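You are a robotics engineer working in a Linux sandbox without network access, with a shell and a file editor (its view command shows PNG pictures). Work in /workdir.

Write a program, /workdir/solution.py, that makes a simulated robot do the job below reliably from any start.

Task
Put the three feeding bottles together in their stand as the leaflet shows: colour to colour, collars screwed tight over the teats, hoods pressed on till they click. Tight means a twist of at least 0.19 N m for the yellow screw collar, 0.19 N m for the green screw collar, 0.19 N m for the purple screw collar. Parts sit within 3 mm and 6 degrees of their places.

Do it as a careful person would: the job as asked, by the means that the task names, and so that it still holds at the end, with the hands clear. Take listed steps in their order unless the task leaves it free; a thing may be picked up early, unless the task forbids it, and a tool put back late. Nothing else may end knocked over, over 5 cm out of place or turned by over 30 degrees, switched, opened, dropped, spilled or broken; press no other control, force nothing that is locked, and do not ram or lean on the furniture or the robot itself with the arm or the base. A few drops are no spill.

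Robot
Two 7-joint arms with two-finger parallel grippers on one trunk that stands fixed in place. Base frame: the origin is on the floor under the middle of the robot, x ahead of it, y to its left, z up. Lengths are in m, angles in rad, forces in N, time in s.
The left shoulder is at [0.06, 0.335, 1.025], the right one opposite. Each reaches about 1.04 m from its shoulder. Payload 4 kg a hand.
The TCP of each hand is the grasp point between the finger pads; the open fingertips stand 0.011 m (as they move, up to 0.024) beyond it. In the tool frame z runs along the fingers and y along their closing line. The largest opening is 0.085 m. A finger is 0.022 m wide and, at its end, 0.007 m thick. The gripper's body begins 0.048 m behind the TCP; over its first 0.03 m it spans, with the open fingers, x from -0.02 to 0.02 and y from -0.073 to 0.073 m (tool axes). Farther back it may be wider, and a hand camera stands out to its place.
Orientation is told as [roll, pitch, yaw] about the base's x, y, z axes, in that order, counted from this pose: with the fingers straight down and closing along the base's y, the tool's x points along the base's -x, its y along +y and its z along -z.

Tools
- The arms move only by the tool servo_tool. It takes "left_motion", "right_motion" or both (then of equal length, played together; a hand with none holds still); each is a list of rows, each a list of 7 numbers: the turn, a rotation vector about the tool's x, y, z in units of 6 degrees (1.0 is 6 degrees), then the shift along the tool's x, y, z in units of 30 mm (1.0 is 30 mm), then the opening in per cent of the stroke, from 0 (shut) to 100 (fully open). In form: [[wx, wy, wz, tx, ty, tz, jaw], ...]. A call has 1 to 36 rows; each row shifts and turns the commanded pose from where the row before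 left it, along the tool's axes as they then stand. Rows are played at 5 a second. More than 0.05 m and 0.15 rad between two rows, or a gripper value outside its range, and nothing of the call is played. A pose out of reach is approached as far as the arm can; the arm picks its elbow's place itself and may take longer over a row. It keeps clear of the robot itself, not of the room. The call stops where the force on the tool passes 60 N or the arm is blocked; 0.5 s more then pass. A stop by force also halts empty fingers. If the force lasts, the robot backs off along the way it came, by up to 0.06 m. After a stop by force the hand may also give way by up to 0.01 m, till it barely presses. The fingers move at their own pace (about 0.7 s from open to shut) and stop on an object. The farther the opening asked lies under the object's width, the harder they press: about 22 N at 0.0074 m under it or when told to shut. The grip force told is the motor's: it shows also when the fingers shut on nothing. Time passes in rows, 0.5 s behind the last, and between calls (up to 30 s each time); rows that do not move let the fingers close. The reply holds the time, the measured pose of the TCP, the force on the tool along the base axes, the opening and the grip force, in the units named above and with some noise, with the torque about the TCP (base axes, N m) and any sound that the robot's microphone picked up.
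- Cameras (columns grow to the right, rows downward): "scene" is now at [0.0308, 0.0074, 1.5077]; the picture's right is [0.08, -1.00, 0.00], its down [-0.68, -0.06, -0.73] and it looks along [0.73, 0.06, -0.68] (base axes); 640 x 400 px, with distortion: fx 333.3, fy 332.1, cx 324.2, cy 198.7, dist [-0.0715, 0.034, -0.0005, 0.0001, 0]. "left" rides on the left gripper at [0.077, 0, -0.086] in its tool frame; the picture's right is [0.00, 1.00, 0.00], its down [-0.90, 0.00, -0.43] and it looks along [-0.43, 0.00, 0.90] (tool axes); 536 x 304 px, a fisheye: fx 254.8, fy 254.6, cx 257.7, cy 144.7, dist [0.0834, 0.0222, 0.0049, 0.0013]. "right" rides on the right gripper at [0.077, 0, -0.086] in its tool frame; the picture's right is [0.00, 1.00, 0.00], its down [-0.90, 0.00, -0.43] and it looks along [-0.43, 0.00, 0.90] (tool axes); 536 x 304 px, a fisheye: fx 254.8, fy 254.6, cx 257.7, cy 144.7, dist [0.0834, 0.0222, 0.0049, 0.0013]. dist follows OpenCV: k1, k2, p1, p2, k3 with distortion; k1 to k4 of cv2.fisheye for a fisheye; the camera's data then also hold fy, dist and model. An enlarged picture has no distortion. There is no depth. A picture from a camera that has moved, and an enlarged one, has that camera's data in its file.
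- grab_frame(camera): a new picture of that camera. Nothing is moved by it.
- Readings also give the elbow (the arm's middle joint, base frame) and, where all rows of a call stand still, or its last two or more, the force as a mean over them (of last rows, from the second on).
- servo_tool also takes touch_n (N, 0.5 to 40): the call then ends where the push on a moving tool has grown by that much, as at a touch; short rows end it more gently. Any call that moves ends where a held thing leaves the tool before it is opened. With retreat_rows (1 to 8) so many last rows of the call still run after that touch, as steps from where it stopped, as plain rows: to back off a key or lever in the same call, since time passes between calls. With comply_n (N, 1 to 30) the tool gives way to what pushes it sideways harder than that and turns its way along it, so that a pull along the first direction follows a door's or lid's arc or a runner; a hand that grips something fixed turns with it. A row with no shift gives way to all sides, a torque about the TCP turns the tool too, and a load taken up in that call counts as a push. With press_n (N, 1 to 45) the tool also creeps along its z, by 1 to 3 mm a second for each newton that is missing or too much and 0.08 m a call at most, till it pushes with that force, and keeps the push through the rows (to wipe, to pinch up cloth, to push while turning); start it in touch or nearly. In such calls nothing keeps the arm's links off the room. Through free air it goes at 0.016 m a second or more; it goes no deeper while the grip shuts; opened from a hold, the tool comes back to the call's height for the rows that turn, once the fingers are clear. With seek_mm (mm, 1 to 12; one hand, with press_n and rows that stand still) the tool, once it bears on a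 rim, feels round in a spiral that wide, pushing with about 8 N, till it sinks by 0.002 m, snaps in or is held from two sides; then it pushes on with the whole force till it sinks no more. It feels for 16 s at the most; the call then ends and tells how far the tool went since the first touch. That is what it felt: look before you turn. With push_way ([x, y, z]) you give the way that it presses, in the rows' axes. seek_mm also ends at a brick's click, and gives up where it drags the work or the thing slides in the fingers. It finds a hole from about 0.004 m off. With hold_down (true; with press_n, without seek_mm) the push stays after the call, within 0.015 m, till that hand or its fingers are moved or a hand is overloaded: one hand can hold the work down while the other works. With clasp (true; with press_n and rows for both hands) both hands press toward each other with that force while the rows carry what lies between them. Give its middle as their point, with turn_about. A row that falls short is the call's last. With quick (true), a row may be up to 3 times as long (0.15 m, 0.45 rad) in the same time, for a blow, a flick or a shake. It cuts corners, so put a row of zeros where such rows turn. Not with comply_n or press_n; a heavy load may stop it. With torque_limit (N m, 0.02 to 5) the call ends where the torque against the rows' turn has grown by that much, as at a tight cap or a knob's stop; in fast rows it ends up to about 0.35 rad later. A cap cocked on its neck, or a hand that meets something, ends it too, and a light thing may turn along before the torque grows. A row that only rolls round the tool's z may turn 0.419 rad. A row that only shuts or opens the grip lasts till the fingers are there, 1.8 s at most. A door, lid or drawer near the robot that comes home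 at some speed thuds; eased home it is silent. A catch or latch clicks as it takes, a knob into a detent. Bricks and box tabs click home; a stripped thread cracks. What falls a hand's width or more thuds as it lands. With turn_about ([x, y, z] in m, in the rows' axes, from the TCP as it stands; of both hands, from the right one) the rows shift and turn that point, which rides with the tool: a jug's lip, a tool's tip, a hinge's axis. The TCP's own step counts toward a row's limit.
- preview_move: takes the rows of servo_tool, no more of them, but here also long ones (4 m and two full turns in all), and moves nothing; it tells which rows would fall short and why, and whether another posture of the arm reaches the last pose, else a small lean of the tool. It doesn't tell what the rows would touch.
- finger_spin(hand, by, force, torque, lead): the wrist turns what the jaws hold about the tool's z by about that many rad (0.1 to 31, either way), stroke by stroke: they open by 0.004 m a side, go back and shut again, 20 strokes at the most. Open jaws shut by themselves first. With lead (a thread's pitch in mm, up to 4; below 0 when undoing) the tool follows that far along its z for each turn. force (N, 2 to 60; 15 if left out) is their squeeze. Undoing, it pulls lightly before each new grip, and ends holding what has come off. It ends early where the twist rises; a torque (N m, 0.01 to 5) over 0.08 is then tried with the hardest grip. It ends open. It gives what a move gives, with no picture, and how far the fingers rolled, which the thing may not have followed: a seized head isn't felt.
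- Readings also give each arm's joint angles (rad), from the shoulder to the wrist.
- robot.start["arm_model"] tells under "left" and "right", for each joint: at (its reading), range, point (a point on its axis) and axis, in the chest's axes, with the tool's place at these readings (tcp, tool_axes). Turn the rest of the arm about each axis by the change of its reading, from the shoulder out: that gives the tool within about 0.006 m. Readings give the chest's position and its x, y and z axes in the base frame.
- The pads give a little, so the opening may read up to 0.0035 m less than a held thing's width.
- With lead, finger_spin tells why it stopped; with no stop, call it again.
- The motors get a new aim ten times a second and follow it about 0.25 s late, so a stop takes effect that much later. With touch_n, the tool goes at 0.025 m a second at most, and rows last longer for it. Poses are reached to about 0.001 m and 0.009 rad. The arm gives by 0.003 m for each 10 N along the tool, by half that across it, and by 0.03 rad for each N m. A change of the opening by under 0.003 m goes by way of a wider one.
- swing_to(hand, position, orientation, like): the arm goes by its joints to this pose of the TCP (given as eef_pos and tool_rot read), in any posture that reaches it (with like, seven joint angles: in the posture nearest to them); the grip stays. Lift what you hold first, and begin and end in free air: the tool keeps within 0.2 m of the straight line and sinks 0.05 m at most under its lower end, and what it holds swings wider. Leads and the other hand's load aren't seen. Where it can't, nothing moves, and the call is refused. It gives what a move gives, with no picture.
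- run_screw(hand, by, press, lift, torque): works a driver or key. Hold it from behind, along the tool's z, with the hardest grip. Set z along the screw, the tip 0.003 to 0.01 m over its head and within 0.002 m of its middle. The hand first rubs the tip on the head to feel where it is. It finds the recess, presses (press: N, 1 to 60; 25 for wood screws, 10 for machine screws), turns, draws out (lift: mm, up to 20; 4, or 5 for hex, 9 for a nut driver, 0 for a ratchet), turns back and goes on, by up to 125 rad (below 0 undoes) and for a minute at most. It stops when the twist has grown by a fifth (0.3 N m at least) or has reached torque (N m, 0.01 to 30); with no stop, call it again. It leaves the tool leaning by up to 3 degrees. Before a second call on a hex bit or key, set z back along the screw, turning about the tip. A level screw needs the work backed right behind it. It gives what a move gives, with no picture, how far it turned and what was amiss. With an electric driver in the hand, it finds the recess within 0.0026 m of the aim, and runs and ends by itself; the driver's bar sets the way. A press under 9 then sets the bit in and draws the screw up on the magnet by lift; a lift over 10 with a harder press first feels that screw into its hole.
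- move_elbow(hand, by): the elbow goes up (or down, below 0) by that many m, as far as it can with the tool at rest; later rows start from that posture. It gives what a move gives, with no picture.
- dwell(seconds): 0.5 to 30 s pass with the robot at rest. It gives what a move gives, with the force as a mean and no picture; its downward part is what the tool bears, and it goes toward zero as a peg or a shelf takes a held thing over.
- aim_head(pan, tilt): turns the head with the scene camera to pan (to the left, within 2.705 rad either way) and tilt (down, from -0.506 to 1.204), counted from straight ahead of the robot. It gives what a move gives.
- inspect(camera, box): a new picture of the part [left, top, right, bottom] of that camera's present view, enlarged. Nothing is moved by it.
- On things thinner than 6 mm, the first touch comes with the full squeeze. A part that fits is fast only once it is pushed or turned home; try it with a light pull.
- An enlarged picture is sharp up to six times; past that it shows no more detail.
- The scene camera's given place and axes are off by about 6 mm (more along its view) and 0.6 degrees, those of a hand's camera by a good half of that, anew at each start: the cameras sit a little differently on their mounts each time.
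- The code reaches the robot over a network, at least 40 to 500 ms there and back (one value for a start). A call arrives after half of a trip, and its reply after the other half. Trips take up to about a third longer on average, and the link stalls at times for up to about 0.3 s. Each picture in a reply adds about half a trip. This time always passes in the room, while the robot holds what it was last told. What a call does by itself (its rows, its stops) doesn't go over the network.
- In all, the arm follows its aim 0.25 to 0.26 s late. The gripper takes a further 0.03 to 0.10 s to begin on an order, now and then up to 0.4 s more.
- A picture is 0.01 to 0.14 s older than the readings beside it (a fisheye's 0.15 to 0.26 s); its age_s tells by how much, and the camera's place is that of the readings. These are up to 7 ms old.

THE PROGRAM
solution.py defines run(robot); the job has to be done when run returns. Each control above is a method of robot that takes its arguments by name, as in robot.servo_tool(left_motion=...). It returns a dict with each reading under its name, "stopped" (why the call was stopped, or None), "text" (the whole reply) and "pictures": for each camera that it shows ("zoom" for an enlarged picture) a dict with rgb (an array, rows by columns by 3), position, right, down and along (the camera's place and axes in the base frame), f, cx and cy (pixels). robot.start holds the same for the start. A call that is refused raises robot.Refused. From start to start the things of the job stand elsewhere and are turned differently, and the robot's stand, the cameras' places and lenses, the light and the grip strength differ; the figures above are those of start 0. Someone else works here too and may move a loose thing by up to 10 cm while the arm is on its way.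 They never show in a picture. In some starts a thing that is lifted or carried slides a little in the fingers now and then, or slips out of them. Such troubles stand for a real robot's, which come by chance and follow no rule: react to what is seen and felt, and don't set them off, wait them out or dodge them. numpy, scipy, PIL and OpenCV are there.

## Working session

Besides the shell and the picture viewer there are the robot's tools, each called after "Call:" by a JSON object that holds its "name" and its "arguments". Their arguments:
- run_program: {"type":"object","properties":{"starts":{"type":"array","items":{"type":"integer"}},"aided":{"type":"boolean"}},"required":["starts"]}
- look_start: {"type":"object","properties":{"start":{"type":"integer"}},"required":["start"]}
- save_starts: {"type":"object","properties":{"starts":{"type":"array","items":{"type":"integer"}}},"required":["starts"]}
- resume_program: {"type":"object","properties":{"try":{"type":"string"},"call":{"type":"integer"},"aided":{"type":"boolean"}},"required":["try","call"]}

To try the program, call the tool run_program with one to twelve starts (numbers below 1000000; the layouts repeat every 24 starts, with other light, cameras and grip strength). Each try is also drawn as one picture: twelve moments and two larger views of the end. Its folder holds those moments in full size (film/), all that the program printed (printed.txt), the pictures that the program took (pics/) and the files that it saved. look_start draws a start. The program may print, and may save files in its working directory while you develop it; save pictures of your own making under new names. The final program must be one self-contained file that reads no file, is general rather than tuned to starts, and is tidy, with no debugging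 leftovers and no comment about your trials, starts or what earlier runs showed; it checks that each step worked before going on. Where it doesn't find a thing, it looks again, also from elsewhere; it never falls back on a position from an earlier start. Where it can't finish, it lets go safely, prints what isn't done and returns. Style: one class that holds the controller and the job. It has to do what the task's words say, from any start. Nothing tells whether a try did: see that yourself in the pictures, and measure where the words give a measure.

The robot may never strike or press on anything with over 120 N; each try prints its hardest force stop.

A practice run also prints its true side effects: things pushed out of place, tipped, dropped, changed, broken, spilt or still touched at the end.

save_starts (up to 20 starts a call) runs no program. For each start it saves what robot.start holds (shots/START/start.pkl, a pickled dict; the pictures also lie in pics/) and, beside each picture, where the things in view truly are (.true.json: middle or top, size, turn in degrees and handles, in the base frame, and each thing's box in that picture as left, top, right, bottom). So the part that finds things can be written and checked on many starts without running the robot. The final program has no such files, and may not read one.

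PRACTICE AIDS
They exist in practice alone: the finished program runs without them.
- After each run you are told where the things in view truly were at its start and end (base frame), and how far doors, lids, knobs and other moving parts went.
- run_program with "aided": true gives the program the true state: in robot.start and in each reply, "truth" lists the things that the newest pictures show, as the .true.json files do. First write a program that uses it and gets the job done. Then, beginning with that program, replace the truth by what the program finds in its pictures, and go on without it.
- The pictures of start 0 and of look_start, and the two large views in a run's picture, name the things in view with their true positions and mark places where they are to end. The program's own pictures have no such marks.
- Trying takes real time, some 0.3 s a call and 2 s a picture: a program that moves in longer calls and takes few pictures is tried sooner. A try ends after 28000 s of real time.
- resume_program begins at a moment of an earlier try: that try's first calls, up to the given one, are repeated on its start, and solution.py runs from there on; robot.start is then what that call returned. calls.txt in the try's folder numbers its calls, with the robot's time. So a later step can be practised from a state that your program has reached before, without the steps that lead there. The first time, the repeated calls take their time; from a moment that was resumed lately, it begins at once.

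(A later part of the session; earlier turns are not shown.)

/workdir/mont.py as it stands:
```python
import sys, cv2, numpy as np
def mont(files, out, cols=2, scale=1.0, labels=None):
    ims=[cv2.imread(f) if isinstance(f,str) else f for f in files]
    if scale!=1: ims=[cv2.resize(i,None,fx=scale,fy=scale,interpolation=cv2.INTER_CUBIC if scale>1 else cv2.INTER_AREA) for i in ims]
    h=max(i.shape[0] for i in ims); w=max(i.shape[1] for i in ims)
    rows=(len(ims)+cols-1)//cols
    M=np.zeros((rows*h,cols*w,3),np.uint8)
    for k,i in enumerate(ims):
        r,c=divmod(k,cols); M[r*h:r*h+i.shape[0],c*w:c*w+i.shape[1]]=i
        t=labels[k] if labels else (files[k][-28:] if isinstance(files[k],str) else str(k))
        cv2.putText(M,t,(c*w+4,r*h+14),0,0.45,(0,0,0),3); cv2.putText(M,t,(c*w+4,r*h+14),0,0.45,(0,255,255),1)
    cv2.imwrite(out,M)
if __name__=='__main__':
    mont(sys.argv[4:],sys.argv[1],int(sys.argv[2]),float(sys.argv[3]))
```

```bash
cd /workdir && cat src/d_see.py
```

```text
    # ---------------------------------------------------------------- pictures

    def picture(self, hand, centre=None, radius=0.0):
        """A picture from the hand's camera: the whole view, or enlarged round a ball in the room."""
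        tcp, tool = self.frame(hand)
        if centre is None:
            lens = self.robot.grab_frame(camera=hand)["pictures"][hand]
        else:
            whole = self.robot.start["pictures"][hand]
            seen = ((centre - tcp) @ tool - CAMERA) @ CAMERA_AXES
            half = max(whole["f"] * np.arcsin(min(radius / np.linalg.norm(seen), 0.6)), 30)
            size, margin = np.array(whole["rgb"].shape[1::-1]), np.array([half, min(half, 100)])
            spot = np.clip(fisheye(seen, whole), margin, size - margin)
            box = [*np.maximum(spot - half, 0), *np.minimum(spot + half, size)]
            lens = self.robot.inspect(camera=hand, box=[int(edge) for edge in box])["pictures"]["zoom"]
        turn = Rotation.from_matrix(np.array([lens["right"], lens["down"], lens["along"]]).T)
        return SimpleNamespace(hand=hand, lens=lens, whole=centre is None, turn=turn, tcp=tcp, tool=tool, edges=None,
                               opening=self.state[hand + "_opening"], rgb=np.float32(lens["rgb"] / self.white[hand]))

    def eye(self, view):
        return view.lens["position"] + view.turn.apply(self.mount[view.hand][:3])

    def project(self, view, points):
        lens, turn = view.lens, view.turn * Rotation.from_rotvec(self.mount[view.hand][3:])
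        seen = (points - self.eye(view)) @ turn.as_matrix()
        if view.whole:
            return fisheye(seen, lens)
        return seen[..., :2] / np.maximum(seen[..., 2:], 1e-6) * lens["f"] + [lens["cx"], lens["cy"]]

    def behind_fingers(self, view, points):
        start, end = (points - view.tcp) @ view.tool, (self.eye(view) - view.tcp) @ view.tool
        rays = start[:, None] + (end - start)[:, None] * np.arange(0, 0.9, 0.02)[:, None]
        return np.any([((rays > low - 0.0005) & (rays < high + 0.0005)).all(-1).any(-1)
                       for low, high in hand_boxes(view.opening)[:9]], 0)

    def match(self, view, thing, free, rounds=MATCH_ROUNDS, floor=0.0):
        """Moves a round thing, in the ways that are free, until its edges above the floor lie on the picture's.

        Returns the moved thing, with a score between 0 and 1 for how well they do.
        """
        if view.edges is None:
            view.edges = edge_field(view.rgb)
        eye, pivot, random = self.eye(view), middle(thing), np.random.default_rng(0)
        scale = view.lens["f"] / np.linalg.norm(pivot - eye)

        def motion(guesses):
            turn = Rotation.from_rotvec(guesses @ free[:, 3:]).as_matrix()
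            return pivot + guesses @ free[:, :3] - turn @ pivot, turn

        def pixels(guesses):
            shift, turn = motion(guesses)
            return self.project(view, shift[:, None] + points @ np.swapaxes(turn, 1, 2))

        def scores(guesses):
            return dot(look_up(field, pixels(guesses)), doubled).mean(1)

        def merits(guesses):
            fit = scores(guesses)
            return fit / max(fit.max(), 1e-3) - 0.004 * dot(guesses, guesses)

        guesses = np.zeros((1, len(free)))
        for blur, keep, brood in rounds:
            shift, turn = motion(guesses[0])
            points, directions = outline(thing.kind, shift + turn @ thing.foot, turn @ thing.axis, eye)
            seen = np.flatnonzero((points[:, 2] > floor) & ~self.behind_fingers(view, points))[::1 + (blur > 0.0005)]
            if len(seen) < 15:
                return SimpleNamespace(**{**vars(thing), "score": 0.0})
            along = unit(self.project(view, points + 1e-4 * directions) - self.project(view, points))[seen]
            doubled = np.column_stack([along[:, 1] ** 2 - along[:, 0] ** 2, -2 * along[:, 0] * along[:, 1]])
            points, field = (points[seen] - shift) @ turn, cv2.GaussianBlur(view.edges, (0, 0), blur * scale)
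            # A step's size is such that it moves the edges by about their blur.
            moves = dot(pixels(guesses[0] + 0.1 * np.eye(len(free))) - pixels(guesses[:1]), along[:, ::-1] * [1, -1])
            stiffness = moves @ moves.T / len(points) / (0.1 * scale * blur) ** 2 + np.eye(len(free))
            step = np.linalg.cholesky(np.linalg.inv(stiffness))
            if len(guesses) < keep:
                scattered = random.normal(0, 1.3, (120 * keep, len(free)))
                for guess in scattered[np.argsort(-merits(scattered))[:400]]:
                    if len(guesses) < keep and dot((guesses - guess) @ stiffness, guesses - guess).min() > 1.5:
                        guesses = np.vstack([guesses, guess])
            for size in (0.7, 0.4):
                young = guesses[:, None] + random.normal(0, size, (len(guesses), brood, len(free))) @ step.T
                young[:, 0] = guesses
                merit = merits(young.reshape(-1, len(free))).reshape(len(guesses), brood)
                guesses = young[np.arange(len(young)), merit.argmax(1)][np.argsort(-merit.max(1))[:keep]]
        shift, turn = motion(guesses[0])
        found = dict(foot=shift + turn @ thing.foot, axis=turn @ thing.axis, score=scores(guesses[:1])[0])
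        return SimpleNamespace(**{**vars(thing), **found})

    def has_colour(self, view, part):
        """Whether the picture shows the part's own colour where the part is taken to be."""
        radius, height = PARTS[part.kind].patch
        sight = self.eye(view) - part.foot
        toward = unit(sight - (sight @ part.axis) * part.axis)
        arc = np.outer(np.cos(np.linspace(-1, 1, 21)), toward) + np.outer(np.sin(np.linspace(-1, 1, 21)),
                                                                          np.cross(part.axis, toward))
        rgb = look_up(view.rgb, self.project(view, part.foot + height * part.axis + radius * arc))
        strength, off = np.median(chroma(rgb, part.colour), 1)
        self.note(f"colour {part.kind} {part.colour} strength {strength:.2f} off {off / max(strength, .01):.2f}")
        if part.colour is None:
            return 0.12 < strength < 0.6 and abs(off) < 0.3 * strength
        if part.kind == "bottle":
            return strength > 0.08 and abs(off) < 0.5 * strength
        return strength > 0.25 and abs(off) < (0.14 if part.colour == "yellow" else 0.35) * strength

    def map_of(self, view, height, spacing):
        """A grid of points at that height over the counter, and their colours in the picture."""
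        x, y = np.meshgrid(np.arange(0.30, 1.0, spacing), np.arange(-0.66, 0.90, spacing), indexing="ij")
        points = np.stack([x, y, self.table + height + 0 * x], -1)
        return points, look_up(view.rgb, self.project(view, points), np.nan)

    def balance(self, hand):
        """Takes the counter's colour as this camera's white."""
        rgb = self.map_of(self.picture(hand), 0.0, 0.01)[1][14:54].reshape(-1, 3)
        rgb = rgb[np.isfinite(rgb[:, 0])]
        self.white[hand] = self.white[hand] * np.median(rgb[rgb.sum(1) > np.median(rgb.sum(1))], 0)

    # ------------------------------------------------------------------- stand

    def spot_stand(self, view):
        """Looks in a whole view for a row of three rings in the three colours; tells whether it is there."""
        spacing = 0.0025
        points, rgb = self.map_of(view, RING_HEIGHT, spacing)
        radii = np.hypot(*np.mgrid[-20:21, -20:21]) * spacing
        bands = [(radii >= inner) & (radii <= outer) for inner, outer in ((0.030, 0.037), (0, 0.024), (0.042, 0.048))]
        kernel = sum(sign * band / band.sum() for sign, band in zip((1, -1, -1), bands))
        maps = [cv2.dilate(cv2.filter2D(np.clip(tint(rgb, colour), 0, 0.25), -1, kernel), np.ones((3, 3)))
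                for colour in COLOURS]
        cells, headings = np.argwhere(maps[1] >= 0.5 * maps[1].max())[:2000], np.arange(0, 360, 2) * DEG
        ahead = level(headings)[:, :2] * RING_SPACING / spacing
        rings = np.array([look_up(ring, (cells[:, None] + side * ahead)[..., ::-1]) for ring, side in zip(maps, (-1, 0, 1))])
        merit = rings.min(0) + 0.1 * rings.sum(0)
        if not merit.size or merit.max() < 0.08:
            return False
        i, k = np.unravel_index(merit.argmax(), merit.shape)
        self.rings = dict(zip(COLOURS, stand_rings(*points[tuple(cells[i])], headings[k])))
        return True

    def match_ring(self, view, colour, within):
        ring = SimpleNamespace(kind="ring", foot=self.rings[colour], axis=UP)
        return self.match(view, ring, freedom(np.diag([within, within, 0.003])))

    def calibration_poses(self, hand):
        """Poses from which the camera sees the stand from several sides and in several parts of its view."""
        stand, poses = self.rings[COLOURS[1]], []
        turn, lean = np.array(list(product(np.arange(-20, 21, 10), np.arange(-16, 21, 4)))).T
        for bear, tip, back, aside in ((-70, 28, 12, 0.04), (-20, 42, 12, -0.06), (10, 12, 22, 0.06), (70, 28, 12, -0.04)):
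            heading = bearing(hand, stand) + (bear + turn) * DEG
            tool = axes(heading, (tip + lean) * DEG)
            sight = tool @ [-np.sin(back * DEG), 0, np.cos(back * DEG)]
            tcp = stand + aside * tool[..., 1] - tool @ CAMERA
            tcp += sight * ((self.table + TRAVEL_HEIGHT - tcp[:, 2]) / sight[:, 2])[:, None]
            options = np.column_stack([tcp, heading, (tip + lean) * DEG])
            cost = strain(hand, options) + (turn / 15) ** 2 + (lean / 8) ** 2
            cost += self.overhang(placed(hand_points(STROKE)[::3], options))
            if cost.min() < 40:
                poses.append(options[cost.argmin()])
        return poses

    def sight_rings(self, hand):
        """Pictures of the stand from several sides, each with the pixels of the rings' centres."""
        sightings = []
        for pose in self.calibration_poses(hand):
            self.travel(hand, pose, rest=4)
            view = self.picture(hand, self.rings[COLOURS[1]], 0.14)
            rings = [self.match_ring(view, colour, 0.005) for colour in COLOURS]
            sightings += [(view, k, self.project(view, ring.foot)) for k, ring in enumerate(rings) if ring.score > GOOD_MATCH]
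            self.note(f"rings {[round(float(ring.score), 2) for ring in rings]}")
        return sightings

    def calibrate(self, hand, sightings, doubt):
        """Finds how the camera sits on the hand and where the stand is; returns the counter's height."""
        row = self.rings[COLOURS[-1]] - self.rings[COLOURS[0]]
        start = np.r_[np.zeros(6), self.rings[COLOURS[1]][:2], self.table + RING_HEIGHT, np.arctan2(row[1], row[0])]
        doubts = np.r_[[0.003] * 3, [0.008] * 3, 1, 1, doubt, 1]

        def misses(guess):
            self.mount[hand], rings = guess[:6], stand_rings(*guess[6:])
            return np.concatenate([(self.project(view, rings[k]) - pixel) / 0.15 for view, k, pixel in sightings]
                                  + [(guess - start) / doubts])

        best = least_squares(misses, start, loss="soft_l1", x_scale=1e-3).x
        self.note(f"calibrated {hand} {best * 1e3} median miss {np.median(np.abs(misses(best))):.2f}")
        if np.median(np.abs(misses(best))) > 5:
            raise RuntimeError(f"the {hand} camera's pictures of the stand do not agree")
        self.rings = dict(zip(COLOURS, stand_rings(*best[6:])))
        return best[8] - RING_HEIGHT

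    def find_stand(self, hand):
        """Looks for the stand from one place after another; what is fitted has gone along with it."""
        for pose in self.survey_poses(hand) + self.survey_poses(hand, again=True):
            self.travel(hand, pose, rest=2)
            if not self.fitted:
                self.balance(hand)
            if self.spot_stand(self.picture(hand)):
                for (_, colour), part in self.fitted.items():
                    part.foot[:2] = self.rings[colour][:2]
                return
        raise RuntimeError("the stand is nowhere to be seen")

    # ------------------------------------------------------------------- parts

    def missing(self):
        """The kinds and colours of the parts whose place is not known."""
        wanted = [(kind, None if kind == "teat" else colour) for kind in KINDS for colour in COLOURS]
        for part in self.parts:
            wanted.remove((part.kind, part.colour))
        return wanted

    def candidates(self, view, kind, colour):
        """Places on the counter at which the whole view has the colour that such a part would have, best first."""
        (radius, height), spacing = PARTS[kind].patch, 0.003
        points, rgb = self.map_of(view, height + TRAY_FLOOR / 2, spacing)
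        full = {"bottle": 0.1, "teat": 0.2}.get(kind, 0.3)
        like = np.clip(tint(rgb, colour) / full, 0, 1)
        toward = self.eye(view) - points
        toward = np.float32(unit(toward[..., 1::-1]))
        cells = np.float32(np.moveaxis(np.indices(like.shape)[::-1], 0, -1))

        def around(radius, arc):
            turns = [np.float32([[np.cos(a), np.sin(a)], [-np.sin(a), np.cos(a)]]) for a in np.linspace(-arc, arc, 9)]
            return np.mean([look_up(like, cells + toward @ turn * (radius / spacing)) for turn in turns], 0)

        # A bottle's band shows on its near side only.
        arc = 1.0 if kind == "bottle" else 2.8
        merit = around(radius, arc) - around(PARTS[kind].bulk[0][0] + 0.01, arc)
        if kind == "bottle":
            merit -= around(radius / 2, 2.8)
        merit = cv2.GaussianBlur(merit, (0, 0), 1.0)
        peaks = (merit == cv2.dilate(merit, np.ones((19, 19)))) & (merit > 0.45)
        return points[peaks][np.argsort(-merit[peaks])] - height * UP

    def recognise(self, hand, kind, colour, foot):
        """Looks closely at a place; returns the part of this colour that stands there, if any."""
        guess = SimpleNamespace(kind=kind, colour=colour, foot=foot, axis=UP, rims=[])
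        view = self.picture(hand, middle(guess), tallness(kind) / 2 + 0.04)
        rivals = ("collar", "hood") if kind in ("collar", "hood") else (kind,)
        free = freedom(np.diag([0.006, 0.006, 0.002]))
        part = max((self.match(view, SimpleNamespace(**{**vars(guess), "kind": rival}), free) for rival in rivals),
                   key=lambda part: part.score)
        self.note(f"recognise {kind} {colour} {foot} -> {part.kind} {part.foot} score {part.score:.2f}")
        if part.score > GOOD_MATCH and self.has_colour(view, part):
            part.foot[2] = max(part.foot[2], self.table)
            return part
        return None

    def scan(self, hand, near=None):
        """Looks for the missing parts in the hand's view, and for any that has newly come near the given place."""
        view = self.picture(hand)
        wanted = self.missing() if near is None else self.missing() + [(part.kind, part.colour) for part in self.loose()]
        for kind, colour in dict.fromkeys(wanted):
            for foot in self.candidates(view, kind, colour)[:8]:
                lacking = (kind, colour) in self.missing()
                known = [(part.foot, 0.03) for part in self.parts] + [(ring, 0.055) for ring in self.rings.values()]
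                if any(apart(foot, place) < room for place, room in known) or apart(foot, self.eye(view)) > 0.3:
                    continue
                if lacking or (near is not None and apart(foot, near) < 0.15):
                    self.enter(self.recognise(hand, kind, colour, foot))

    def enter(self, part):
        """Notes a part that was found, in place of the nearest loose one like it if there would be too many."""
        if part is None or any(apart(part.foot, other.foot) < 0.02 for other in self.parts):
            return
        if (part.kind, part.colour) not in self.missing():
            alike = [other for other in self.loose([part.kind]) if other.colour == part.colour]
            if not alike:
                return
            self.forget(min(alike, key=lambda other: apart(other.foot, part.foot)))
        self.note(f"FOUND {part.kind} {part.colour} {part.foot}")
        self.parts.append(part)

    def forget(self, part):
        self.parts = [other for other in self.parts if other is not part]
        self.fitted = {place: other for place, other in self.fitted.items() if other is not part}
        self.last_seen = part.foot.copy()

    def survey_poses(self, hand, again=False):
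        """Poses from which the camera sees this hand's side of the counter, or sees it in another way."""
        views = {"left": [(0.53, 0.04, 0, 34), (0.50, 0.22, 0, 14), (0.59, 0.40, 0, 30), (0.45, 0.56, 10, 20)],
                 "right": [(0.52, 0.02, 0, 34), (0.50, -0.17, 0, 16), (0.59, -0.36, 0, 30)]}[hand]
        if again:
            views = [(x, SIDE[hand] * y, SIDE[hand] * heading, lean) for x, y, heading, lean in (
                (0.62, 0.14, -20, 36), (0.40, 0.08, -25, 25), (0.64, 0.30, 0, 40), (0.42, 0.36, 0, 22), (0.55, 0.50, 10, 36))]
        return [np.array([x, y, self.table + PARK_HEIGHT, heading * DEG, lean * DEG]) for x, y, heading, lean in views]

    def sweep(self, hand, poses):
        for pose in poses:
            if self.missing():
                self.travel(hand, pose, rest=2)
                self.scan(hand)

    def survey(self):
        """Finds the stand, sets both cameras right by it, measures the counter's height and finds the parts."""
        sightings, heights = {}, []
        for hand in HANDS[::-1]:
            self.find_stand(hand)
            sightings[hand] = self.sight_rings(hand)
            if len(sightings[hand]) < 6:
                raise RuntimeError(f"the {hand} camera does not see the stand well enough")
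            heights.append(self.calibrate(hand, sightings[hand], 0.02))
            self.table = np.mean(heights)
            for each in sightings:
                self.calibrate(each, sightings[each], 1e-5)
            self.sweep(hand, self.survey_poses(hand))

    def search(self):
        """Looks for the missing parts: first where one was last seen, then all over the counter."""
        if self.missing() and self.last_seen is not None:
            hand = min(HANDS, key=lambda hand: (hand in self.parked) * 0.2 - SIDE[hand] * self.last_seen[1])
            for slants, turn in (((18, 30), 0), ((0, 15), 1), ((18, 34), -1)):
                like = np.array([0, 0, 0, bearing(hand, self.last_seen) + turn, 20 * DEG])
                target = at_height(self.last_seen, self.table)
                self.sweep(hand, [self.plan_view(hand, target, PARK_HEIGHT - 0.04, slants, (15, 30), like)[0]])
        for again, hand in product((True, False), HANDS):
            self.sweep(hand, self.survey_poses(hand, again))
        self.last_seen = None

    def locate(self, hand, part, within=0.004, depth=0.002, lean=0.0):
        """Measures where exactly a part is that should be about where it was; tells whether it is there."""
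        view = self.picture(hand, middle(part), tallness(part.kind) / 2 + 0.035)
        in_stand = any(part is other for other in self.fitted.values())
        free = freedom(np.diag([within, within, depth]), lean * np.eye(3)[:2] if lean else ())
        found = self.match(view, part, free, floor=self.table + RING_HEIGHT if in_stand else 0.0)
        self.note(f"LOCATE {part.kind} {part.colour} {found.foot} moved {(found.foot - part.foot) * 1e3} tilt {tilt(found) / DEG:.1f} score {found.score:.2f}", found)
        if found.score < FAIR_MATCH:
            return False
        part.foot, part.axis = found.foot, found.axis
        part.foot[2] = max(part.foot[2], self.table)
        return True

    def locate_ring(self, hand, colour):
        ring = self.match_ring(self.picture(hand, self.rings[colour], 0.07), colour, 0.004)
        self.note(f"RING {colour} {ring.foot} moved {(ring.foot - self.rings[colour]) * 1e3} score {ring.score:.2f}")
        if ring.score > FAIR_MATCH:
            self.rings[colour] = at_height(ring.foot, self.table + RING_HEIGHT)
        return ring.score > FAIR_MATCH

    def held_part(self):
        """The held part where it is now."""
        tcp, tool = self.frame(self.held.hand)
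        return SimpleNamespace(kind=self.held.part.kind, foot=tcp + tool @ self.held.foot, axis=tool @ self.held.axis)

    def check_grip(self):
        """Measures how the held part sits in the fingers, in which it may have slid."""
        held, part = self.held, self.held_part()
        view = self.picture(held.hand, middle(part), tallness(part.kind) / 2 + 0.03)
        ahead, across, along = view.tool.T
        free = freedom([0.004 * ahead, 0.0005 * across, 0.004 * along],
                       [5 * DEG * across, 3 * DEG * np.cross(across, part.axis)])
        still, slid = self.match(view, part, free[:3] * 0.2), self.match(view, part, free)
        found = slid if slid.score > 1.15 * still.score else still
        self.note(f"GRIP {part.kind} moved {(found.foot - part.foot) @ view.tool * 1e3} turned {np.cross(part.axis, found.axis) @ view.tool / DEG} scores {still.score:.2f} {slid.score:.2f}", found)
        if found.score > FAIR_MATCH:
            held.foot, held.axis = (found.foot - view.tcp) @ view.tool, found.axis @ view.tool
```

```bash
cd /workdir && cat src/e_job.py; cat dev/spy.py; cat dev/aided.py
```

```text
    # ---------------------------------------------------------------- handling

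    def observe(self, hand, target, like, laden=False, banded=False):
        """Takes the hand to where its camera has a good view of the target."""
        tilts = (5, 10) if laden else (8, 32)
        view, _ = self.plan_view(hand, target, TRAVEL_HEIGHT, (22, 34) if banded else (0, 26), tilts, like)
        self.travel(hand, view, rest=3)

    def lower(self, hand, pose, rest=0):
        """Comes down on the pose from above, stopping at any touch; tells whether it got there."""
        here = self.pose(hand)
        way = [step for step in self.climb(hand, pose)[::-1] if step[2] < here[2] + 0.005]
        if np.abs(here - (way + [pose])[0]).max() > 0.01 and here[2] > self.table + TRAVEL_HEIGHT - 0.01:
            self.go(hand, way.pop(0) if way else pose)
        return self.move(hand, *way, pose, step=0.02, rest=rest, touch_n=4)

    def withdraw(self, hand):
        """Takes the hand straight up from among the things."""
        self.go(hand, *self.climb(hand, self.pose(hand)) or [self.pose(hand)], step=0.025)

    def pick(self, hand, part, like, goal, below):
        """Takes a loose part so that it can be put down at the goal; returns the plan once it is in the hand."""
        shape = PARTS[part.kind]
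        self.jaw[hand] = shape.opening
        self.observe(hand, middle(part), like, banded=part.kind == "bottle")
        if not self.review(hand, part) or not self.locate(hand, part):
            return None
        plan, seen = self.plan_carry(part, goal, below, [hand]), part.foot.copy()
        if not np.isfinite(plan.cost):
            return None
        arrived = self.lower(hand, lifted(plan.pick, shape.bulk[-1][1] - shape.pads[0] + 0.012), rest=2)
        if not (arrived and self.locate(hand, part, rough=True) and np.linalg.norm(part.foot - seen) < 0.005):
            self.withdraw(hand)
            return None
        pose = plan.pick + np.r_[part.foot - seen, 0, 0]
        if not self.home_in(hand, pose, np.zeros(3), (0.011, 0)) or self.state[hand + "_contact_force"][2] > 2.5:
            side = np.sign(self.state[hand + "_torque"][:2] @ level(pose[3])[:2])
            part.rims.append((pose[3] + side * np.pi / 2, shape.opening / 2 + 0.002, 12))
            self.withdraw(hand)
            return None
        if abs(self.set_jaw(hand, 0) - shape.width + 0.001) > 0.004:
            self.set_jaw(hand, shape.opening)
            self.withdraw(hand)
            return None
        tcp, tool = self.frame(hand)
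        self.held = SimpleNamespace(hand=hand, part=part, foot=(part.foot - tcp) @ tool * [1, 0, 1], axis=UP @ tool)
        self.check_grip()
        self.vacated.append(part.foot.copy())
        self.shift(hand, 0.02 * UP)
        self.withdraw(hand)
        return plan

    def holding_pose(self, goal, heading):
        """The pose in which the held part stands upright with its foot at the goal."""
        lean = np.arctan2(self.held.axis[0], -self.held.axis[2])
        return np.array([*goal - axes(heading, lean) @ self.held.foot, heading, lean])

    def held_foot(self):
        tcp, tool = self.frame(self.held.hand)
        return tcp + tool @ self.held.foot

    def insert(self, goal, heading):
        """Lowers the held part onto its seat, feeling round if it catches; tells whether it is there."""
        hand, kind = self.held.hand, self.held.part.kind
        entry = PARTS[kind].entry
        for offset in [0 * UP, *0.0012 * level(np.array([0, 3, 1, 4, 2, 5]) * np.pi / 3)]:
            pose = self.holding_pose(goal + offset, heading)
            if self.home_in(hand, pose, self.held.foot, (entry + 0.008, entry + 0.003)):
                self.shift(hand, -(entry + 0.006) * UP, step=0.0015, touch_n=3)
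                if kind == "hood":
                    self.press_home(hand, goal)
                self.check_grip()
                if self.held_foot()[2] - goal[2] < 0.0025:
                    return True
            self.shift(hand, (goal[2] + entry + 0.014 - self.held_foot()[2]) * UP)
        return False

    def press_home(self, hand, goal):
        """Presses the held hood down until it clicks."""
        for _ in range(6):
            if "snap" in self.state["text"] or self.held_foot()[2] < goal[2] - 0.002:
                return
            self.shift(hand, -0.002 * UP, rest=1)

    def let_go(self):
        hand, part = self.held.hand, self.held.part
        part.foot, part.rims, self.held = self.held_foot(), [], None
        self.set_jaw(hand, PARTS[part.kind].opening)
        self.shift(hand, 0.03 * UP)
        self.withdraw(hand)

    def seat(self, kind, colour):
        """Where the foot of that part belongs."""
        centre = self.stack(colour)[-1].foot if self.stack(colour) else self.rings[colour]
        return np.array([*centre[:2], self.table + HOLE_FLOOR + PARTS[kind].seat])

    def fit(self, part, colour, plan):
        """Takes a loose part to its place in the stand."""
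        hand, shape = plan.hand, PARTS[part.kind]
        plan = self.pick(hand, part, plan.pick, self.seat(part.kind, colour), self.stack(colour))
        if not plan:
            return
        for _ in range(3):
            below = self.stack(colour)
            self.observe(hand, middle(below[-1]) if below else self.rings[colour], plan.put, True, part.kind == "teat")
            if not self.locate_stand(hand, colour):
                raise RuntimeError("the stand is not where it was")
            self.check_grip()
            goal = self.seat(part.kind, colour)
            over = self.holding_pose(goal + (shape.entry + 0.02) * UP, plan.put[3])
            if self.lower(hand, over, rest=2):
                self.check_grip()
                if self.insert(goal, plan.put[3]):
                    break
            self.withdraw(hand)
        else:
            raise RuntimeError(f"the {part.kind} does not go onto its place")
        self.let_go()
        self.fitted[part.kind, colour] = part
        self.observe(hand, middle(part), plan.put, banded=part.kind == "bottle")
        self.locate(hand, part)

    def set_aside(self, part):
        """Moves a loose part to the place, left free by another one, from which it is easiest to take."""
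        others = self.obstacles([part])
        spots = [spot for spot in self.vacated if self.clearance(spot[None] + 0.005 * UP, others) > 0.04]
        plans = [(self.plan_carry(part, spot, []), spot) for spot in spots]
        plan, spot = min(plans, key=lambda pair: pair[0].cost, default=(None, None))
        plan = plan and np.isfinite(plan.cost) and self.pick(plan.hand, part, plan.pick, spot, [])
        if not plan:
            return
        self.vacated.pop()
        self.travel(plan.hand, raised(plan.hand, plan.put, self.table + TRAVEL_HEIGHT), rest=2)
        self.check_grip()
        self.lower(plan.hand, self.holding_pose(spot + 0.008 * UP, plan.put[3]))
        self.shift(plan.hand, -0.014 * UP, step=0.0015, touch_n=3)
        self.let_go()

    # -------------------------------------------------------------- tightening

    def take_hold(self, hand, hold, colour):
        """Grips the bottle from the side, so that it cannot turn in the stand."""
        bottle = self.fitted["bottle", colour]
        planned = bottle.foot.copy()
        above = at_height(hold.back, self.table + PARK_HEIGHT - 0.04)
        self.jaw[hand] = PARTS["bottle"].opening
        self.go(hand, self.hub(hand))
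        self.swing(hand, self.level_hub(hand), flipped=True)
        self.go(hand, above, lifted(hold.back, 0.09))
        if not (self.move(hand, hold.back, step=0.02, rest=3, touch_n=4) and self.locate(hand, bottle)):
            return False
        if np.linalg.norm(bottle.foot - planned) > 0.008:
            return False
        pose = hold.pose + np.r_[bottle.foot - planned, 0, 0]
        return (self.move(hand, pose, step=0.02, touch_n=3) and self.home_in(hand, pose, np.zeros(3), (0,))
                and abs(self.set_jaw(hand, 0) - PARTS["bottle"].width) < 0.005)

    def give_up_hold(self, hand, hold):
        self.set_jaw(hand, PARTS["bottle"].opening)
        self.go(hand, hold.back, at_height(hold.back, self.table + PARK_HEIGHT - 0.04), step=0.03)
        self.go(hand, self.level_hub(hand))
        self.swing(hand, self.hub(hand))
        self.park(hand)

    def twist(self, hand, centre):
        """The torque about the upright through the centre with which the hand was last resisted."""
        lever = self.frame(hand)[0] - centre
        return self.state[hand + "_torque"][2] + np.cross(lever, self.state[hand + "_contact_force"])[2]

    def screw(self, hand, plan, collar):
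        """Turns the collar in strokes, and in small steps once it resists, until it is tight; tells whether it is."""
        shape, (first, last) = PARTS["collar"], plan.headings
        foot = np.array([*collar.foot[:2], self.table + HOLE_FLOOR + COLLAR_HOME])

        def gripping(heading):
            sunk = THREAD_PITCH * (first - heading) / (2 * np.pi)
            return grasp_poses(foot - np.multiply.outer(sunk, UP), (0.0, 0.013), shape.width, heading, plan.lean)

        headings = np.linspace(first, last, int((first - last) / 0.13) + 2)
        if not self.lower(hand, lifted(gripping(first), 0.008)):
            return False
        down = (-UP @ axes(first, plan.lean)).tolist()
        for count in range(int(3 * 2 * np.pi / (first - last))):
            self.home_in(hand, gripping(first), np.zeros(3), (0,))
            if abs(self.set_jaw(hand, 0) - shape.width) > 0.005:
                return False
            press = dict(press_n=5, push_way=down) if count * (first - last) < 1.5 * np.pi else {}
            self.play(hand, gripping(headings[1:]), torque_limit=0.15, **press)
            twists = []
            while self.state["stopped"] or twists or self.twist(hand, foot) > 0.12:
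                heading = self.pose(hand)[3] - 3 * DEG
                if heading < last - 8 * DEG:
                    break
                self.play(hand, [gripping(heading)], rest=2)
                twists = [self.twist(hand, foot)]
                while twists[0] > TWIST_AIM and len(twists) < 5:
                    self.play(hand, [], rest=2)
                    twists.append(self.twist(hand, foot))
                self.note(f"stroke {count} twist {np.round(twists, 2)}")
                if np.mean(twists) > TWIST_AIM:
                    return True
            self.set_jaw(hand, shape.opening)
            self.play(hand, gripping(headings[headings > self.pose(hand)[3] + 0.01][::-1]))
        return False

    def tighten(self, colour):
        collar = self.fitted["collar", colour]
        plan = self.plan_twist(colour)
        if not np.isfinite(plan.cost):
            raise RuntimeError(f"the hands cannot both get at the {colour} bottle")
        hand, holder = plan.hand, OTHER[plan.hand]
        for each in HANDS:
            self.park(each)
        if self.take_hold(holder, plan.hold, colour):
            self.jaw[hand] = PARTS["collar"].opening
            over = grasp_poses(collar.foot, (0.0, 0.013), PARTS["collar"].width, plan.headings[0], plan.lean)
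            self.go(hand, self.hub(hand), raised(hand, over, self.table + TRAVEL_HEIGHT), rest=3)
            if self.locate(hand, collar) and self.screw(hand, plan, collar):
                collar.foot[2] = self.table + HOLE_FLOOR + COLLAR_HOME
                self.tight.add(colour)
            self.set_jaw(hand, PARTS["collar"].opening)
            self.shift(hand, 0.03 * UP)
            self.park(hand)
            self.locate(holder, collar)
        self.give_up_hold(holder, plan.hold)

    # --------------------------------------------------------------------- job

    def loose(self, kinds=KINDS):
        return [part for part in self.parts
                if part.kind in kinds and not any(part is other for other in self.fitted.values())]

    def choose(self, kind):
        """The next part of this kind, its colour and its plan: the farthest one that is easy, else the easiest."""
        options = []
        for part in sorted(self.loose([kind]), key=lambda part: -part.foot[0]):
            for colour in COLOURS:
                if (kind, colour) not in self.fitted and part.colour in (colour, None):
                    options.append((part, colour, self.plan_carry(part, self.seat(kind, colour), self.stack(colour))))
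            if any(plan.cost < 8 for _, _, plan in options):
                break
        return min(options, key=lambda option: option[2].cost)

    def walled_in(self, part):
        """Whether the part will be hard to take once the parts before it stand in the stand."""
        if min(np.linalg.norm((part.foot - ring)[:2]) for ring in self.rings.values()) > 0.16:
            return False
        earlier = KINDS[:KINDS.index(part.kind)]
        present = self.parts
        self.parts = self.loose(KINDS[KINDS.index(part.kind):]) + [
            SimpleNamespace(kind=kind, foot=self.seat(kind, colour)) for kind in earlier for colour in COLOURS]
        cost = min(self.grasps(hand, part.kind, part.foot, 0.02, [part])[1].min() for hand in HANDS)
        self.parts = present
        return cost > 10

    def assemble(self, kind):
        for _ in range(12):
            if all((kind, colour) in self.fitted for colour in COLOURS):
                return
            if kind == "bottle" and self.fitted:
                for part in filter(self.walled_in, self.loose(KINDS[1:])):
                    self.set_aside(part)
            part, colour, plan = self.choose(kind)
            self.note(f"FIT {colour} {kind} {plan.hand} cost {plan.cost:.1f} pick {plan.pick} put {plan.put}")
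            if not np.isfinite(plan.cost):
                raise RuntimeError(f"no hand can get at the {colour} {kind}")
            self.fit(part, colour, plan)
        raise RuntimeError(f"a {kind} could not be fitted")

    def get_ready(self):
        """Lifts both hands and turns their cameras to the front."""
        for hand in HANDS:
            start, hub = self.pose(hand), self.hub(hand)
            up = at_height(start, max(start[2], self.table + PARK_HEIGHT))
            self.go(hand, up, np.r_[hub[:2], up[2:]], at_height(hub, up[2]))

    def run(self):
        self.get_ready()
        self.survey()
        for kind in KINDS:
            self.assemble(kind)
            if kind == "collar":
                for colour in COLOURS:
                    for _ in range(2):
                        if colour not in self.tight:
                            self.tighten(colour)
        for hand in HANDS:
            self.park(hand)

# ---------------------------------------------------------------- development only
import json as _json, time as _time, builtins as _builtins, traceback as _tb
np.set_printoptions(precision=4, suppress=True, linewidth=220)
_LOG = open('log.txt', 'w')
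def log(*a): _builtins.print(*a, file=_LOG, flush=True)
def print(*a):
    _builtins.print(*a); log('PRINT', *a)
class Spy:
    """Logs every call; keeps the truth of each picture."""
    def __init__(s, robot):
        s.robot = robot; s.start = robot.start; s.Refused = robot.Refused; s.n = 0; s.truth = []; s.all = {}
        s.t0 = _time.time(); s.tf = open('truth.jsonl', 'w'); s.last = robot.start; s.keep(robot.start)
    def keep(s, r):
        tr = r.get('truth')
        if tr:
            if isinstance(tr, dict): tr = tr.get('things', tr)
            s.truth = tr
        if r.get('pictures'):
            s.tf.write(_json.dumps({'n': s.n, 'truth': tr or [], 'read': {k: v for k, v in s.last.items() if k.startswith(('left_', 'right_', 'clock'))}}, default=lambda o: np.asarray(o).tolist()) + '\n'); s.tf.flush()
    def __getattr__(s, name):
        f = getattr(s.robot, name)
        def call(**k):
            s.n += 1
            try: r = f(**k)
            except s.robot.Refused as e:
                log(f'#{s.n} {name} REFUSED {e}'); s.n -= 1; raise
            if 'left_eef_pos' in r: s.last = r
            s.keep(r)
            hands = [h for h in ('left', 'right') if h + '_motion' in k or k.get('hand') == h]
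            opt = {a: (np.round(b, 3).tolist() if not isinstance(b, (str, bool)) else b) for a, b in k.items() if 'motion' not in a and a != 'hand'}
            std = ('clock', 'left_', 'right_', 'chest', 'head')
            extra = [l[:150] for l in r['text'].split('\n') if not l.startswith(std) and 'joints allow' not in l and l != r.get('stopped') and l.strip()]
            if name in ('grab_frame', 'inspect'): log(f'#{s.n} {name} {opt}'); return r
            if name == 'preview_move': log(f'#{s.n} preview {hands} {extra}'); return r
            for h in hands or ['left', 'right']:
                R = Rotation.from_euler('xyz', r[h + '_tool_rot']).as_matrix() @ np.diag([-1., 1, -1])
                hd = np.degrees(np.arctan2(R[0, 1], -R[1, 1])); ln = np.degrees(np.arctan2(R[2, 0], -R[2, 2]))
                log(f"#{s.n} [{r['clock']:.1f}|{_time.time()-s.t0:.0f}] {name[:5]} {h[0]} n={len(k.get(h+'_motion', []))}", r[h + '_eef_pos'], f"h{hd:.1f} l{ln:.1f} r{np.degrees(R[2,1]):.1f}", 'F', r[h + '_contact_force'], 'T', r[h + '_torque'], 'o', r[h + '_opening'], 'g', r[h + '_gripper_force'], 'q', np.round(r[h + '_joint angles'], 2).tolist(), opt or '', (r['stopped'] or '')[:90], extra or '')
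            return r
        return call

HALF = {'bottle': .054, 'teat': .022, 'collar': .0105, 'hood': .023}
def kind_of(n): return 'teat' if 'wide teat' in n else 'collar' if 'screw collar' in n else 'hood' if 'bottle hood' in n else 'bottle' if 'feeding bottle' in n and n.split()[0] in COLOURS else None
class Aided(BottleJob):
    def note(self, text): log('NOTE', text)
    def tag(self, **k):
        self.robot.tf.write(_json.dumps({'n': -self.robot.n, 'tag': k}, default=lambda o: np.asarray(o).tolist()) + '\n'); self.robot.tf.flush()
    def true(self, part, near=None):
        near = middle(part) if near is None else near
        ts = [t for t in self.robot.truth if kind_of(t['name']) == part.kind and (part.kind == 'teat' or t['name'].split()[0] == part.colour)]
        return min(ts, key=lambda t: np.linalg.norm(np.array(t['centre']) - near), default=None)
    def true_stand(self):
        for t in self.robot.truth:
            if 'stand' in t['name']:
                for k, c in enumerate(COLOURS): self.rings[c] = np.array([*t['centre'][:2], .9305]) + (k - 1) * .088 * level(t['yaw'] * DEG)
                return t
    def gather(self):
        for t in self.robot.truth:
            kind = kind_of(t['name'])
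            if not kind: continue
            colour = None if kind == 'teat' else t['name'].split()[0]
            foot = np.array(t['centre']) - HALF[kind] * UP
            same = [p for p in self.parts if p.kind == kind and p.colour == colour]
            if kind == 'teat' and len(same) < 3: same = [p for p in same if np.linalg.norm(p.foot - foot) < 0.02]
            if not same: self.parts.append(SimpleNamespace(kind=kind, colour=colour, foot=foot, axis=UP, rims=[])); continue
            p = min(same, key=lambda p: np.linalg.norm(p.foot - foot))
            if self.held and p is self.held.part: continue
            if np.linalg.norm(p.foot - foot) > 0.005 or t.get('tilt', 0) > 3: log('MOVED', t['name'], p.foot, foot, t.get('tilt')); p.foot = foot
    def survey(self):
        for hand in HANDS[::-1]:
            for pose in self.survey_poses(hand):
                self.travel(hand, pose, rest=2); self.picture(hand); self.tag(what='survey'); self.gather(); self.true_stand()
            if self.rings:
                for pose in self.calibration_poses(hand):
                    self.travel(hand, pose, rest=4); self.picture(hand, self.rings['green'], 0.14); self.tag(what='calib')
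        log('parts', len(self.parts), self.rings)
    def review(self, hand, part):
        self.picture(hand); self.tag(what='review', kind=part.kind, colour=part.colour, foot=part.foot); self.gather(); return True
    def locate(self, hand, part, rough=False):
        self.picture(hand, middle(part), PARTS[part.kind].bulk[-1][1] / 2 + 0.035)
        self.tag(what='rough' if rough else 'locate', kind=part.kind, colour=part.colour, foot=part.foot)
        t = self.true(part)
        if t is None or np.linalg.norm(np.array(t['centre']) - middle(part)) > 0.03:
            log('LOST', part.kind, part.colour, t and t['centre']); self.picture(hand); self.gather(); return False
        foot = np.array(t['centre']) - HALF[part.kind] * UP
        log('LOCATE', part.kind, part.colour, foot, (foot - part.foot) * 1e3, 'tilt', t.get('tilt', 0), 'yaw', t['yaw']); part.foot = foot
        return True
    def locate_stand(self, hand, colour):
        if self.stack(colour): return self.locate(hand, self.stack(colour)[-1])
        self.picture(hand, self.rings[colour], 0.07); self.tag(what='ring', colour=colour)
        t = self.true_stand(); log('STAND', t and (t['centre'], t['yaw'])); return t is not None
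    def check_grip(self):
        h = self.held; tcp, tool = self.frame(h.hand)
        mid = tcp + tool @ (h.foot + h.axis * HALF[h.part.kind])
        self.picture(h.hand, mid, HALF[h.part.kind] + 0.03)
        self.tag(what='grip', kind=h.part.kind, colour=h.part.colour, foot=h.foot, axis=h.axis)
        t = self.true(h.part, mid)
        if t is None: log('GRIP not seen'); return
        d = (np.array(t['centre']) - mid) @ tool; want = np.degrees(np.arccos(min(1, (tool @ h.axis)[2])))
        log('GRIP', h.part.kind, (d * 1e3).round(1), f"tilt {t.get('tilt', 0)} expected {want:.1f}", 'SLID' if np.abs(d).max() > 0.0013 or abs(t.get('tilt', 0) - want) > 2 else '')
        if np.abs(d).max() > 0.03: raise RuntimeError('DROPPED ' + str(t))
        if np.abs(d).max() > 0.0009: h.foot = h.foot + d * [1, 0, 1]
def run(robot):
    job = Aided(Spy(robot))
    try: job.run()
    except Exception: print(_tb.format_exc()[-700:])
    print('clock', job.state['clock'], 'fitted', len(job.fitted), 'tight', job.tight)
```

```bash
cd /workdir && grep -h -i -E "left the|slip|thud|leaves|DROPPED" runs/01[89]_*/log.txt | cut -c1-420 | head -20; echo; cat runs/01[89]_*/log.txt | grep -o -E "\['[^]]*\]$" | sed -E 's/[0-9.]+/N/g' | sort | uniq -c | sort -rn | head -20; cat dev/L.py dev/pics.py dev/data.py dev/sub.py
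```

```text
#100 [172.5|161] servo l n=6 [0.6449, 0.5043, 1.1207] h16.1 l12.3 r-0.2 F [-0.4, 0.2, -0.6] T [-0.02, 0.01, -0.01] o 0.0002 g 26.8 q [-0.36, 0.6, -0.17, 0.82, 0.11, 1.52, -0.04]  stopped in row 6 (left hand): the held thing left the tool; the commanded pose is now the  
RuntimeError: the left hand was stopped on its way: stopped in row 6 (left hand): the held thing left the tool; the commanded pose is now the measured one
#504 [956.1|991] servo r n=9 [0.6334, -0.2934, 1.0772] h-26.2 l30.2 r-0.2 F [0.1, -0.1, 1.4] T [0.0, -0.01, 0.0] o 0.0001 g 23.3 q [0.47, 0.34, 0.33, 1.49, 0.24, 0.91, -0.74]  stopped in row 9 (right hand): the held thing left the tool; the commanded pose is now the 
RuntimeError: the right hand was stopped on its way: stopped in row 9 (right hand): the held thing left the tool; the commanded pose is now the measured one

     33 ['heard: snap']
      4 ['left hand out of reach, approached as far as the arm can: row N (row N: joint N at its end (N is at the shoulder); short by N m and N rad)']
import sys,re,glob
"""L.py run [from to] : compact log"""
run=sys.argv[1]; a,b=(int(sys.argv[2]),int(sys.argv[3])) if len(sys.argv)>3 else (0,10**9); opts=sys.argv[4] if len(sys.argv)>4 else ''
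n=0
for l in open(glob.glob(f'/workdir/runs/{run}*/log.txt')[0]):
    m=re.match(r'#(\d+)',l); n=int(m[1]) if m else n
    if not a<=n<=b: continue
    if 'q' not in opts: l=re.sub(r' q \[[^\]]*\]','',l)
    if 't' not in opts: l=re.sub(r' T \[[^\]]*\]','',l)
    if 'f' not in opts: l=re.sub(r' F \[[^\]]*\]','',l)
    l=l.replace(', ',' ').replace('servo ','').replace("'",''); l=re.sub(r'(?<![0-9])0\.','.',l); l=re.sub(r'\|\d+\]',']',l); l=re.sub(r' +',' ',l)
    print(l.rstrip()[:260])
"""pics.py run n1 n2 ... : montage of the pictures taken at these logged call numbers (a-b for ranges)"""
import sys,glob,re,os; sys.path.insert(0,'/workdir')
from mont import mont
def files(run):
    d=glob.glob(f'/workdir/runs/{run}*')[0]
    fs=[f for f in sorted(glob.glob(d+'/pics/*.png'),key=lambda f:int(os.path.basename(f).split('_')[0])) if not os.path.basename(f).startswith('000')]
    ns=[int(m) for m in re.findall(r'#(\d+) (?:grab_frame|inspect) \{',open(d+'/log.txt').read())]
    return dict(zip(ns,fs))
if __name__=='__main__':
    out=[];lab=[]
    for a in sys.argv[3:]:
        if 'start' in a: F=files(a); run=a; continue
        lo,hi=map(int,(a.split('-')*2)[:2])
        for n in F:
            if lo<=n<=hi: out.append(F[n]); lab.append(f'{run} #{n}')
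    mont(out,'/workdir/view/b.png',int(sys.argv[1]),float(sys.argv[2]),lab)
import glob, json, os, re, numpy as np, cv2
from scipy.spatial.transform import Rotation
np.set_printoptions(precision=4, suppress=True, linewidth=200)
RUNS=[f'018_start{s}' for s in (0,1,8,19)]+[f'019_start{s}' for s in (2,3,4,6,7,10,11,13,18,21,22,23)]
def load(run, what=None):
    """pictures of a run, in order, each with truth, readings, tag and hand."""
    files=[f for f in sorted(glob.glob(f'/workdir/runs/{run}/pics/*.png'),key=lambda f:int(os.path.basename(f).split('_')[0])) if not os.path.basename(f).startswith('000')]
    A=[json.loads(l) for l in open(f'/workdir/runs/{run}/truth.jsonl')]
    tags={-t['n']:t['tag'] for t in A if 'tag' in t}
    ns={int(m) for m in re.findall(r'#(\d+) (?:grab_frame|inspect) \{',open(f'/workdir/runs/{run}/log.txt').read())}
    T=[t for t in A if t['n'] in ns and 'tag' not in t]
    assert len(T)==len(files),(run,len(T),len(files))
    out=[]
    for f,t in zip(files,T):
        tag=tags.get(t['n'],{})
        if what and tag.get('what') not in what: continue
        d=json.load(open(f[:-3]+'json')); d['file']=f; d['rgb']=cv2.imread(f)[:,:,::-1].copy(); d['truth']=t['truth']; d['read']=t['read']; d['n']=t['n']; d['tag']=tag; d['run']=run
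        d['hand']=min(('left','right'),key=lambda h:abs(np.linalg.norm(np.array(t['read'][h+'_eef_pos'])-d['position'])-0.1154))
        out.append(d)
    return out
def sub(f,a,b):
    f='/workdir/'+f; s=open(f).read(); assert s.count(a)==1,(f,s.count(a),a); open(f,'w').write(s.replace(a,b))
def between(f,a,b,new):
    f='/workdir/'+f; s=open(f).read(); i=s.index(a); k=s.index(b,i) if b else len(s); open(f,'w').write(s[:i]+new+s[k:])
```

```bash
cd /workdir && cat runs/01[89]_*/log.txt | grep -o -E "(Stopped|stopped|The call|ended)[^[]{0,100}" | sed -E 's/[0-9.]+/N/g' | sort | uniq -c | sort -rn | head -20; ls runs/019_start4 | head; cat runs/019_start4/printed.txt | head -30; cat dev/p2.py dev/q8.py
```

```text
    315 stopped in row N (right hand): the torque grew by the amount asked; the commanded pose is  
    271 stopped in row N (left hand): the torque grew by the amount asked; the commanded pose is n 
     97 stopped in row N (left hand): the force on the tool changed by as much as was asked; the c 
     75 stopped in row N (left hand): the force on the tool changed by as much as was asked; the  
     47 stopped in row N (right hand): the force on the tool changed by as much as was asked; the 
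     18 stopped in row N (right hand): the force on the tool changed by as much as was asked; the  
      5 stopped in row N (left hand): the torque grew by the amount asked; the commanded pose is  
      2 stopped']}")
      2 stopped on its way: {selfNstate
      1 stopped on its way: stopped in row N (right hand): the held thing left the tool; the commanded pose is now 
      1 stopped on its way: stopped in row N (left hand): the held thing left the tool; the commanded pose is now t
      1 stopped in row N (right hand): the torque grew by the amount asked; the commanded pose is 
      1 stopped in row N (right hand): the held thing left the tool; the commanded pose is now the 
      1 stopped in row N (left hand): the held thing left the tool; the commanded pose is now the  
calls.txt
film
film.png
log.txt
pics
printed.txt
solution.py
truth.jsonl
clock 1093.7 fitted 12 tight {'green', 'yellow', 'purple'}
exec(open('/workdir/dev/p0.py').read().rsplit("if __name__",1)[0])
import pickle
MOUNTS={**pickle.load(open('/workdir/dev/mounts_0.pkl','rb')),**pickle.load(open('/workdir/dev/mounts_1.pkl','rb'))}
HALF = {'bottle': .054, 'teat': .022, 'collar': .0105, 'hood': .023}
def kind_of(n): return 'teat' if 'wide teat' in n else 'collar' if 'screw collar' in n else 'hood' if 'bottle hood' in n else 'bottle' if 'feeding bottle' in n and n.split()[0] in COLOURS else None
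def job_for(r):
    p=P(); p.mount,p.white,p.X=MOUNTS[r]; return p
def tool_of(d):
    h=d['hand']; return np.array(d['read'][h+'_eef_pos']),Rotation.from_euler('xyz',d['read'][h+'_tool_rot']).as_matrix()@TOOL_AT_ZERO
def truth_of(d):
    t=d['tag']; kind=t['kind']
    if t['what']=='grip':
        tcp,tool=tool_of(d); near=tcp+tool@(np.array(t['foot'])+HALF[kind]*np.array(t['axis']))
    else: near=np.array(t['foot'])+HALF[kind]*UP
    ts=[x for x in d['truth'] if kind_of(x['name'])==kind and (kind=='teat' or x['name'].split()[0]==t['colour'])]
    x=min(ts,key=lambda x:np.linalg.norm(x['centre']-near),default=None)
    if x is None or np.linalg.norm(x['centre']-near)>0.02: return None
    return x
exec(open('/workdir/dev/p4.py').read())
import collections
PATCH={'bottle':(.028,.070,1.0,.039,.10),'teat':(.009,.014,2.8,.028,.2),'collar':(.021,.019,2.8,.037,.3),'hood':(.014,.024,2.8,.039,.3)}
def tintmap(p,view,colour):
    rgb=view.image/p.white[view.hand].astype(np.float32); t=tint(rgb,colour)
    if colour is None: t=np.minimum(t,0.75-t*1.5)
    return t.astype(np.float32)
def candidates(p,view,kind,colour):
    radius,height,arc,outer,cap=PATCH[kind]; G=grid(p.table+.002+height,0.004); eye=p.eye(view)
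    T=np.clip(tintmap(p,view,colour),0,cap)/cap
    to=np.arctan2(eye[1]-G[...,1],eye[0]-G[...,0])
    plane=cv2.remap(T,p.project(view,G).astype(np.float32),None,cv2.INTER_LINEAR) if 0 else None
    def mean(r,angles): return np.mean([cv2.remap(T,p.project(view,G+r*level(to+a)).astype(np.float32),None,cv2.INTER_LINEAR) for a in angles],0)
    S=mean(radius,np.linspace(-arc,arc,9))-mean(outer,np.linspace(-arc,arc,9))
    if kind=='bottle': S-=mean(.014,np.linspace(-3,3,6))
    pk=np.argwhere((S==cv2.dilate(S,np.ones((15,15))))&(S>.1))
    return sorted([(S[tuple(k)],G[tuple(k)]-height*UP) for k in pk],key=lambda c:-c[0])
R=collections.defaultdict(list); FP=collections.defaultdict(list)
for r in RUNS[int(sys.argv[1])::2]:
    p=job_for(r); D=load(r,['survey']); truth={}
    for d in D:
        for t in d['truth']:
            if kind_of(t['name']): truth[t['name'],round(t['centre'][0],2),round(t['centre'][1],2)]=t
    X=p.X['left']; rings=np.array([X[0],X[1],.93])+np.outer([-1,0,1],.088*level(X[3])); got=collections.defaultdict(list); fp=collections.Counter()
    for d in D:
        v=make_view(d)
        for kind in KINDS:
            for colour in ([None] if kind=='teat' else COLOURS):
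                C=[c for c in candidates(p,v,kind,colour) if np.linalg.norm((rings-c[1])[:,:2],axis=1).min()>.055]
                rank=0
                for s,f in C:
                    near=[(k,t) for k,t in truth.items() if np.linalg.norm(f[:2]-t['centre'][:2])<.015]
                    hit=[k for k,t in near if kind_of(k[0])==kind and (kind=='teat' or k[0].startswith(colour))]
                    if hit: got[hit[0]].append((round(float(s),2),rank,round(np.linalg.norm(f[:2]-truth[hit[0]]['centre'][:2])*1e3)))
                    elif not near: rank+=1; FP[kind].append(s)
    for k in truth: 
        g=sorted(got[k])[::-1]; R[kind_of(k[0])].append((g[0] if g else (0,9,0),g[1][0] if len(g)>1 else 0,r[9:],k))
for kind in KINDS:
    L=sorted(R[kind]); print(kind,len(L),'worst',*[f'{a} {b} {c}' for a,b,c,k in L[:4]],'| max rank',max(l[0][1] for l in L),'max err',max(l[0][2] for l in L),'| false/picture >.2,.3,.5:',[round((np.array(FP[kind])>t).sum()/56,1) for t in (.2,.3,.5)])
```

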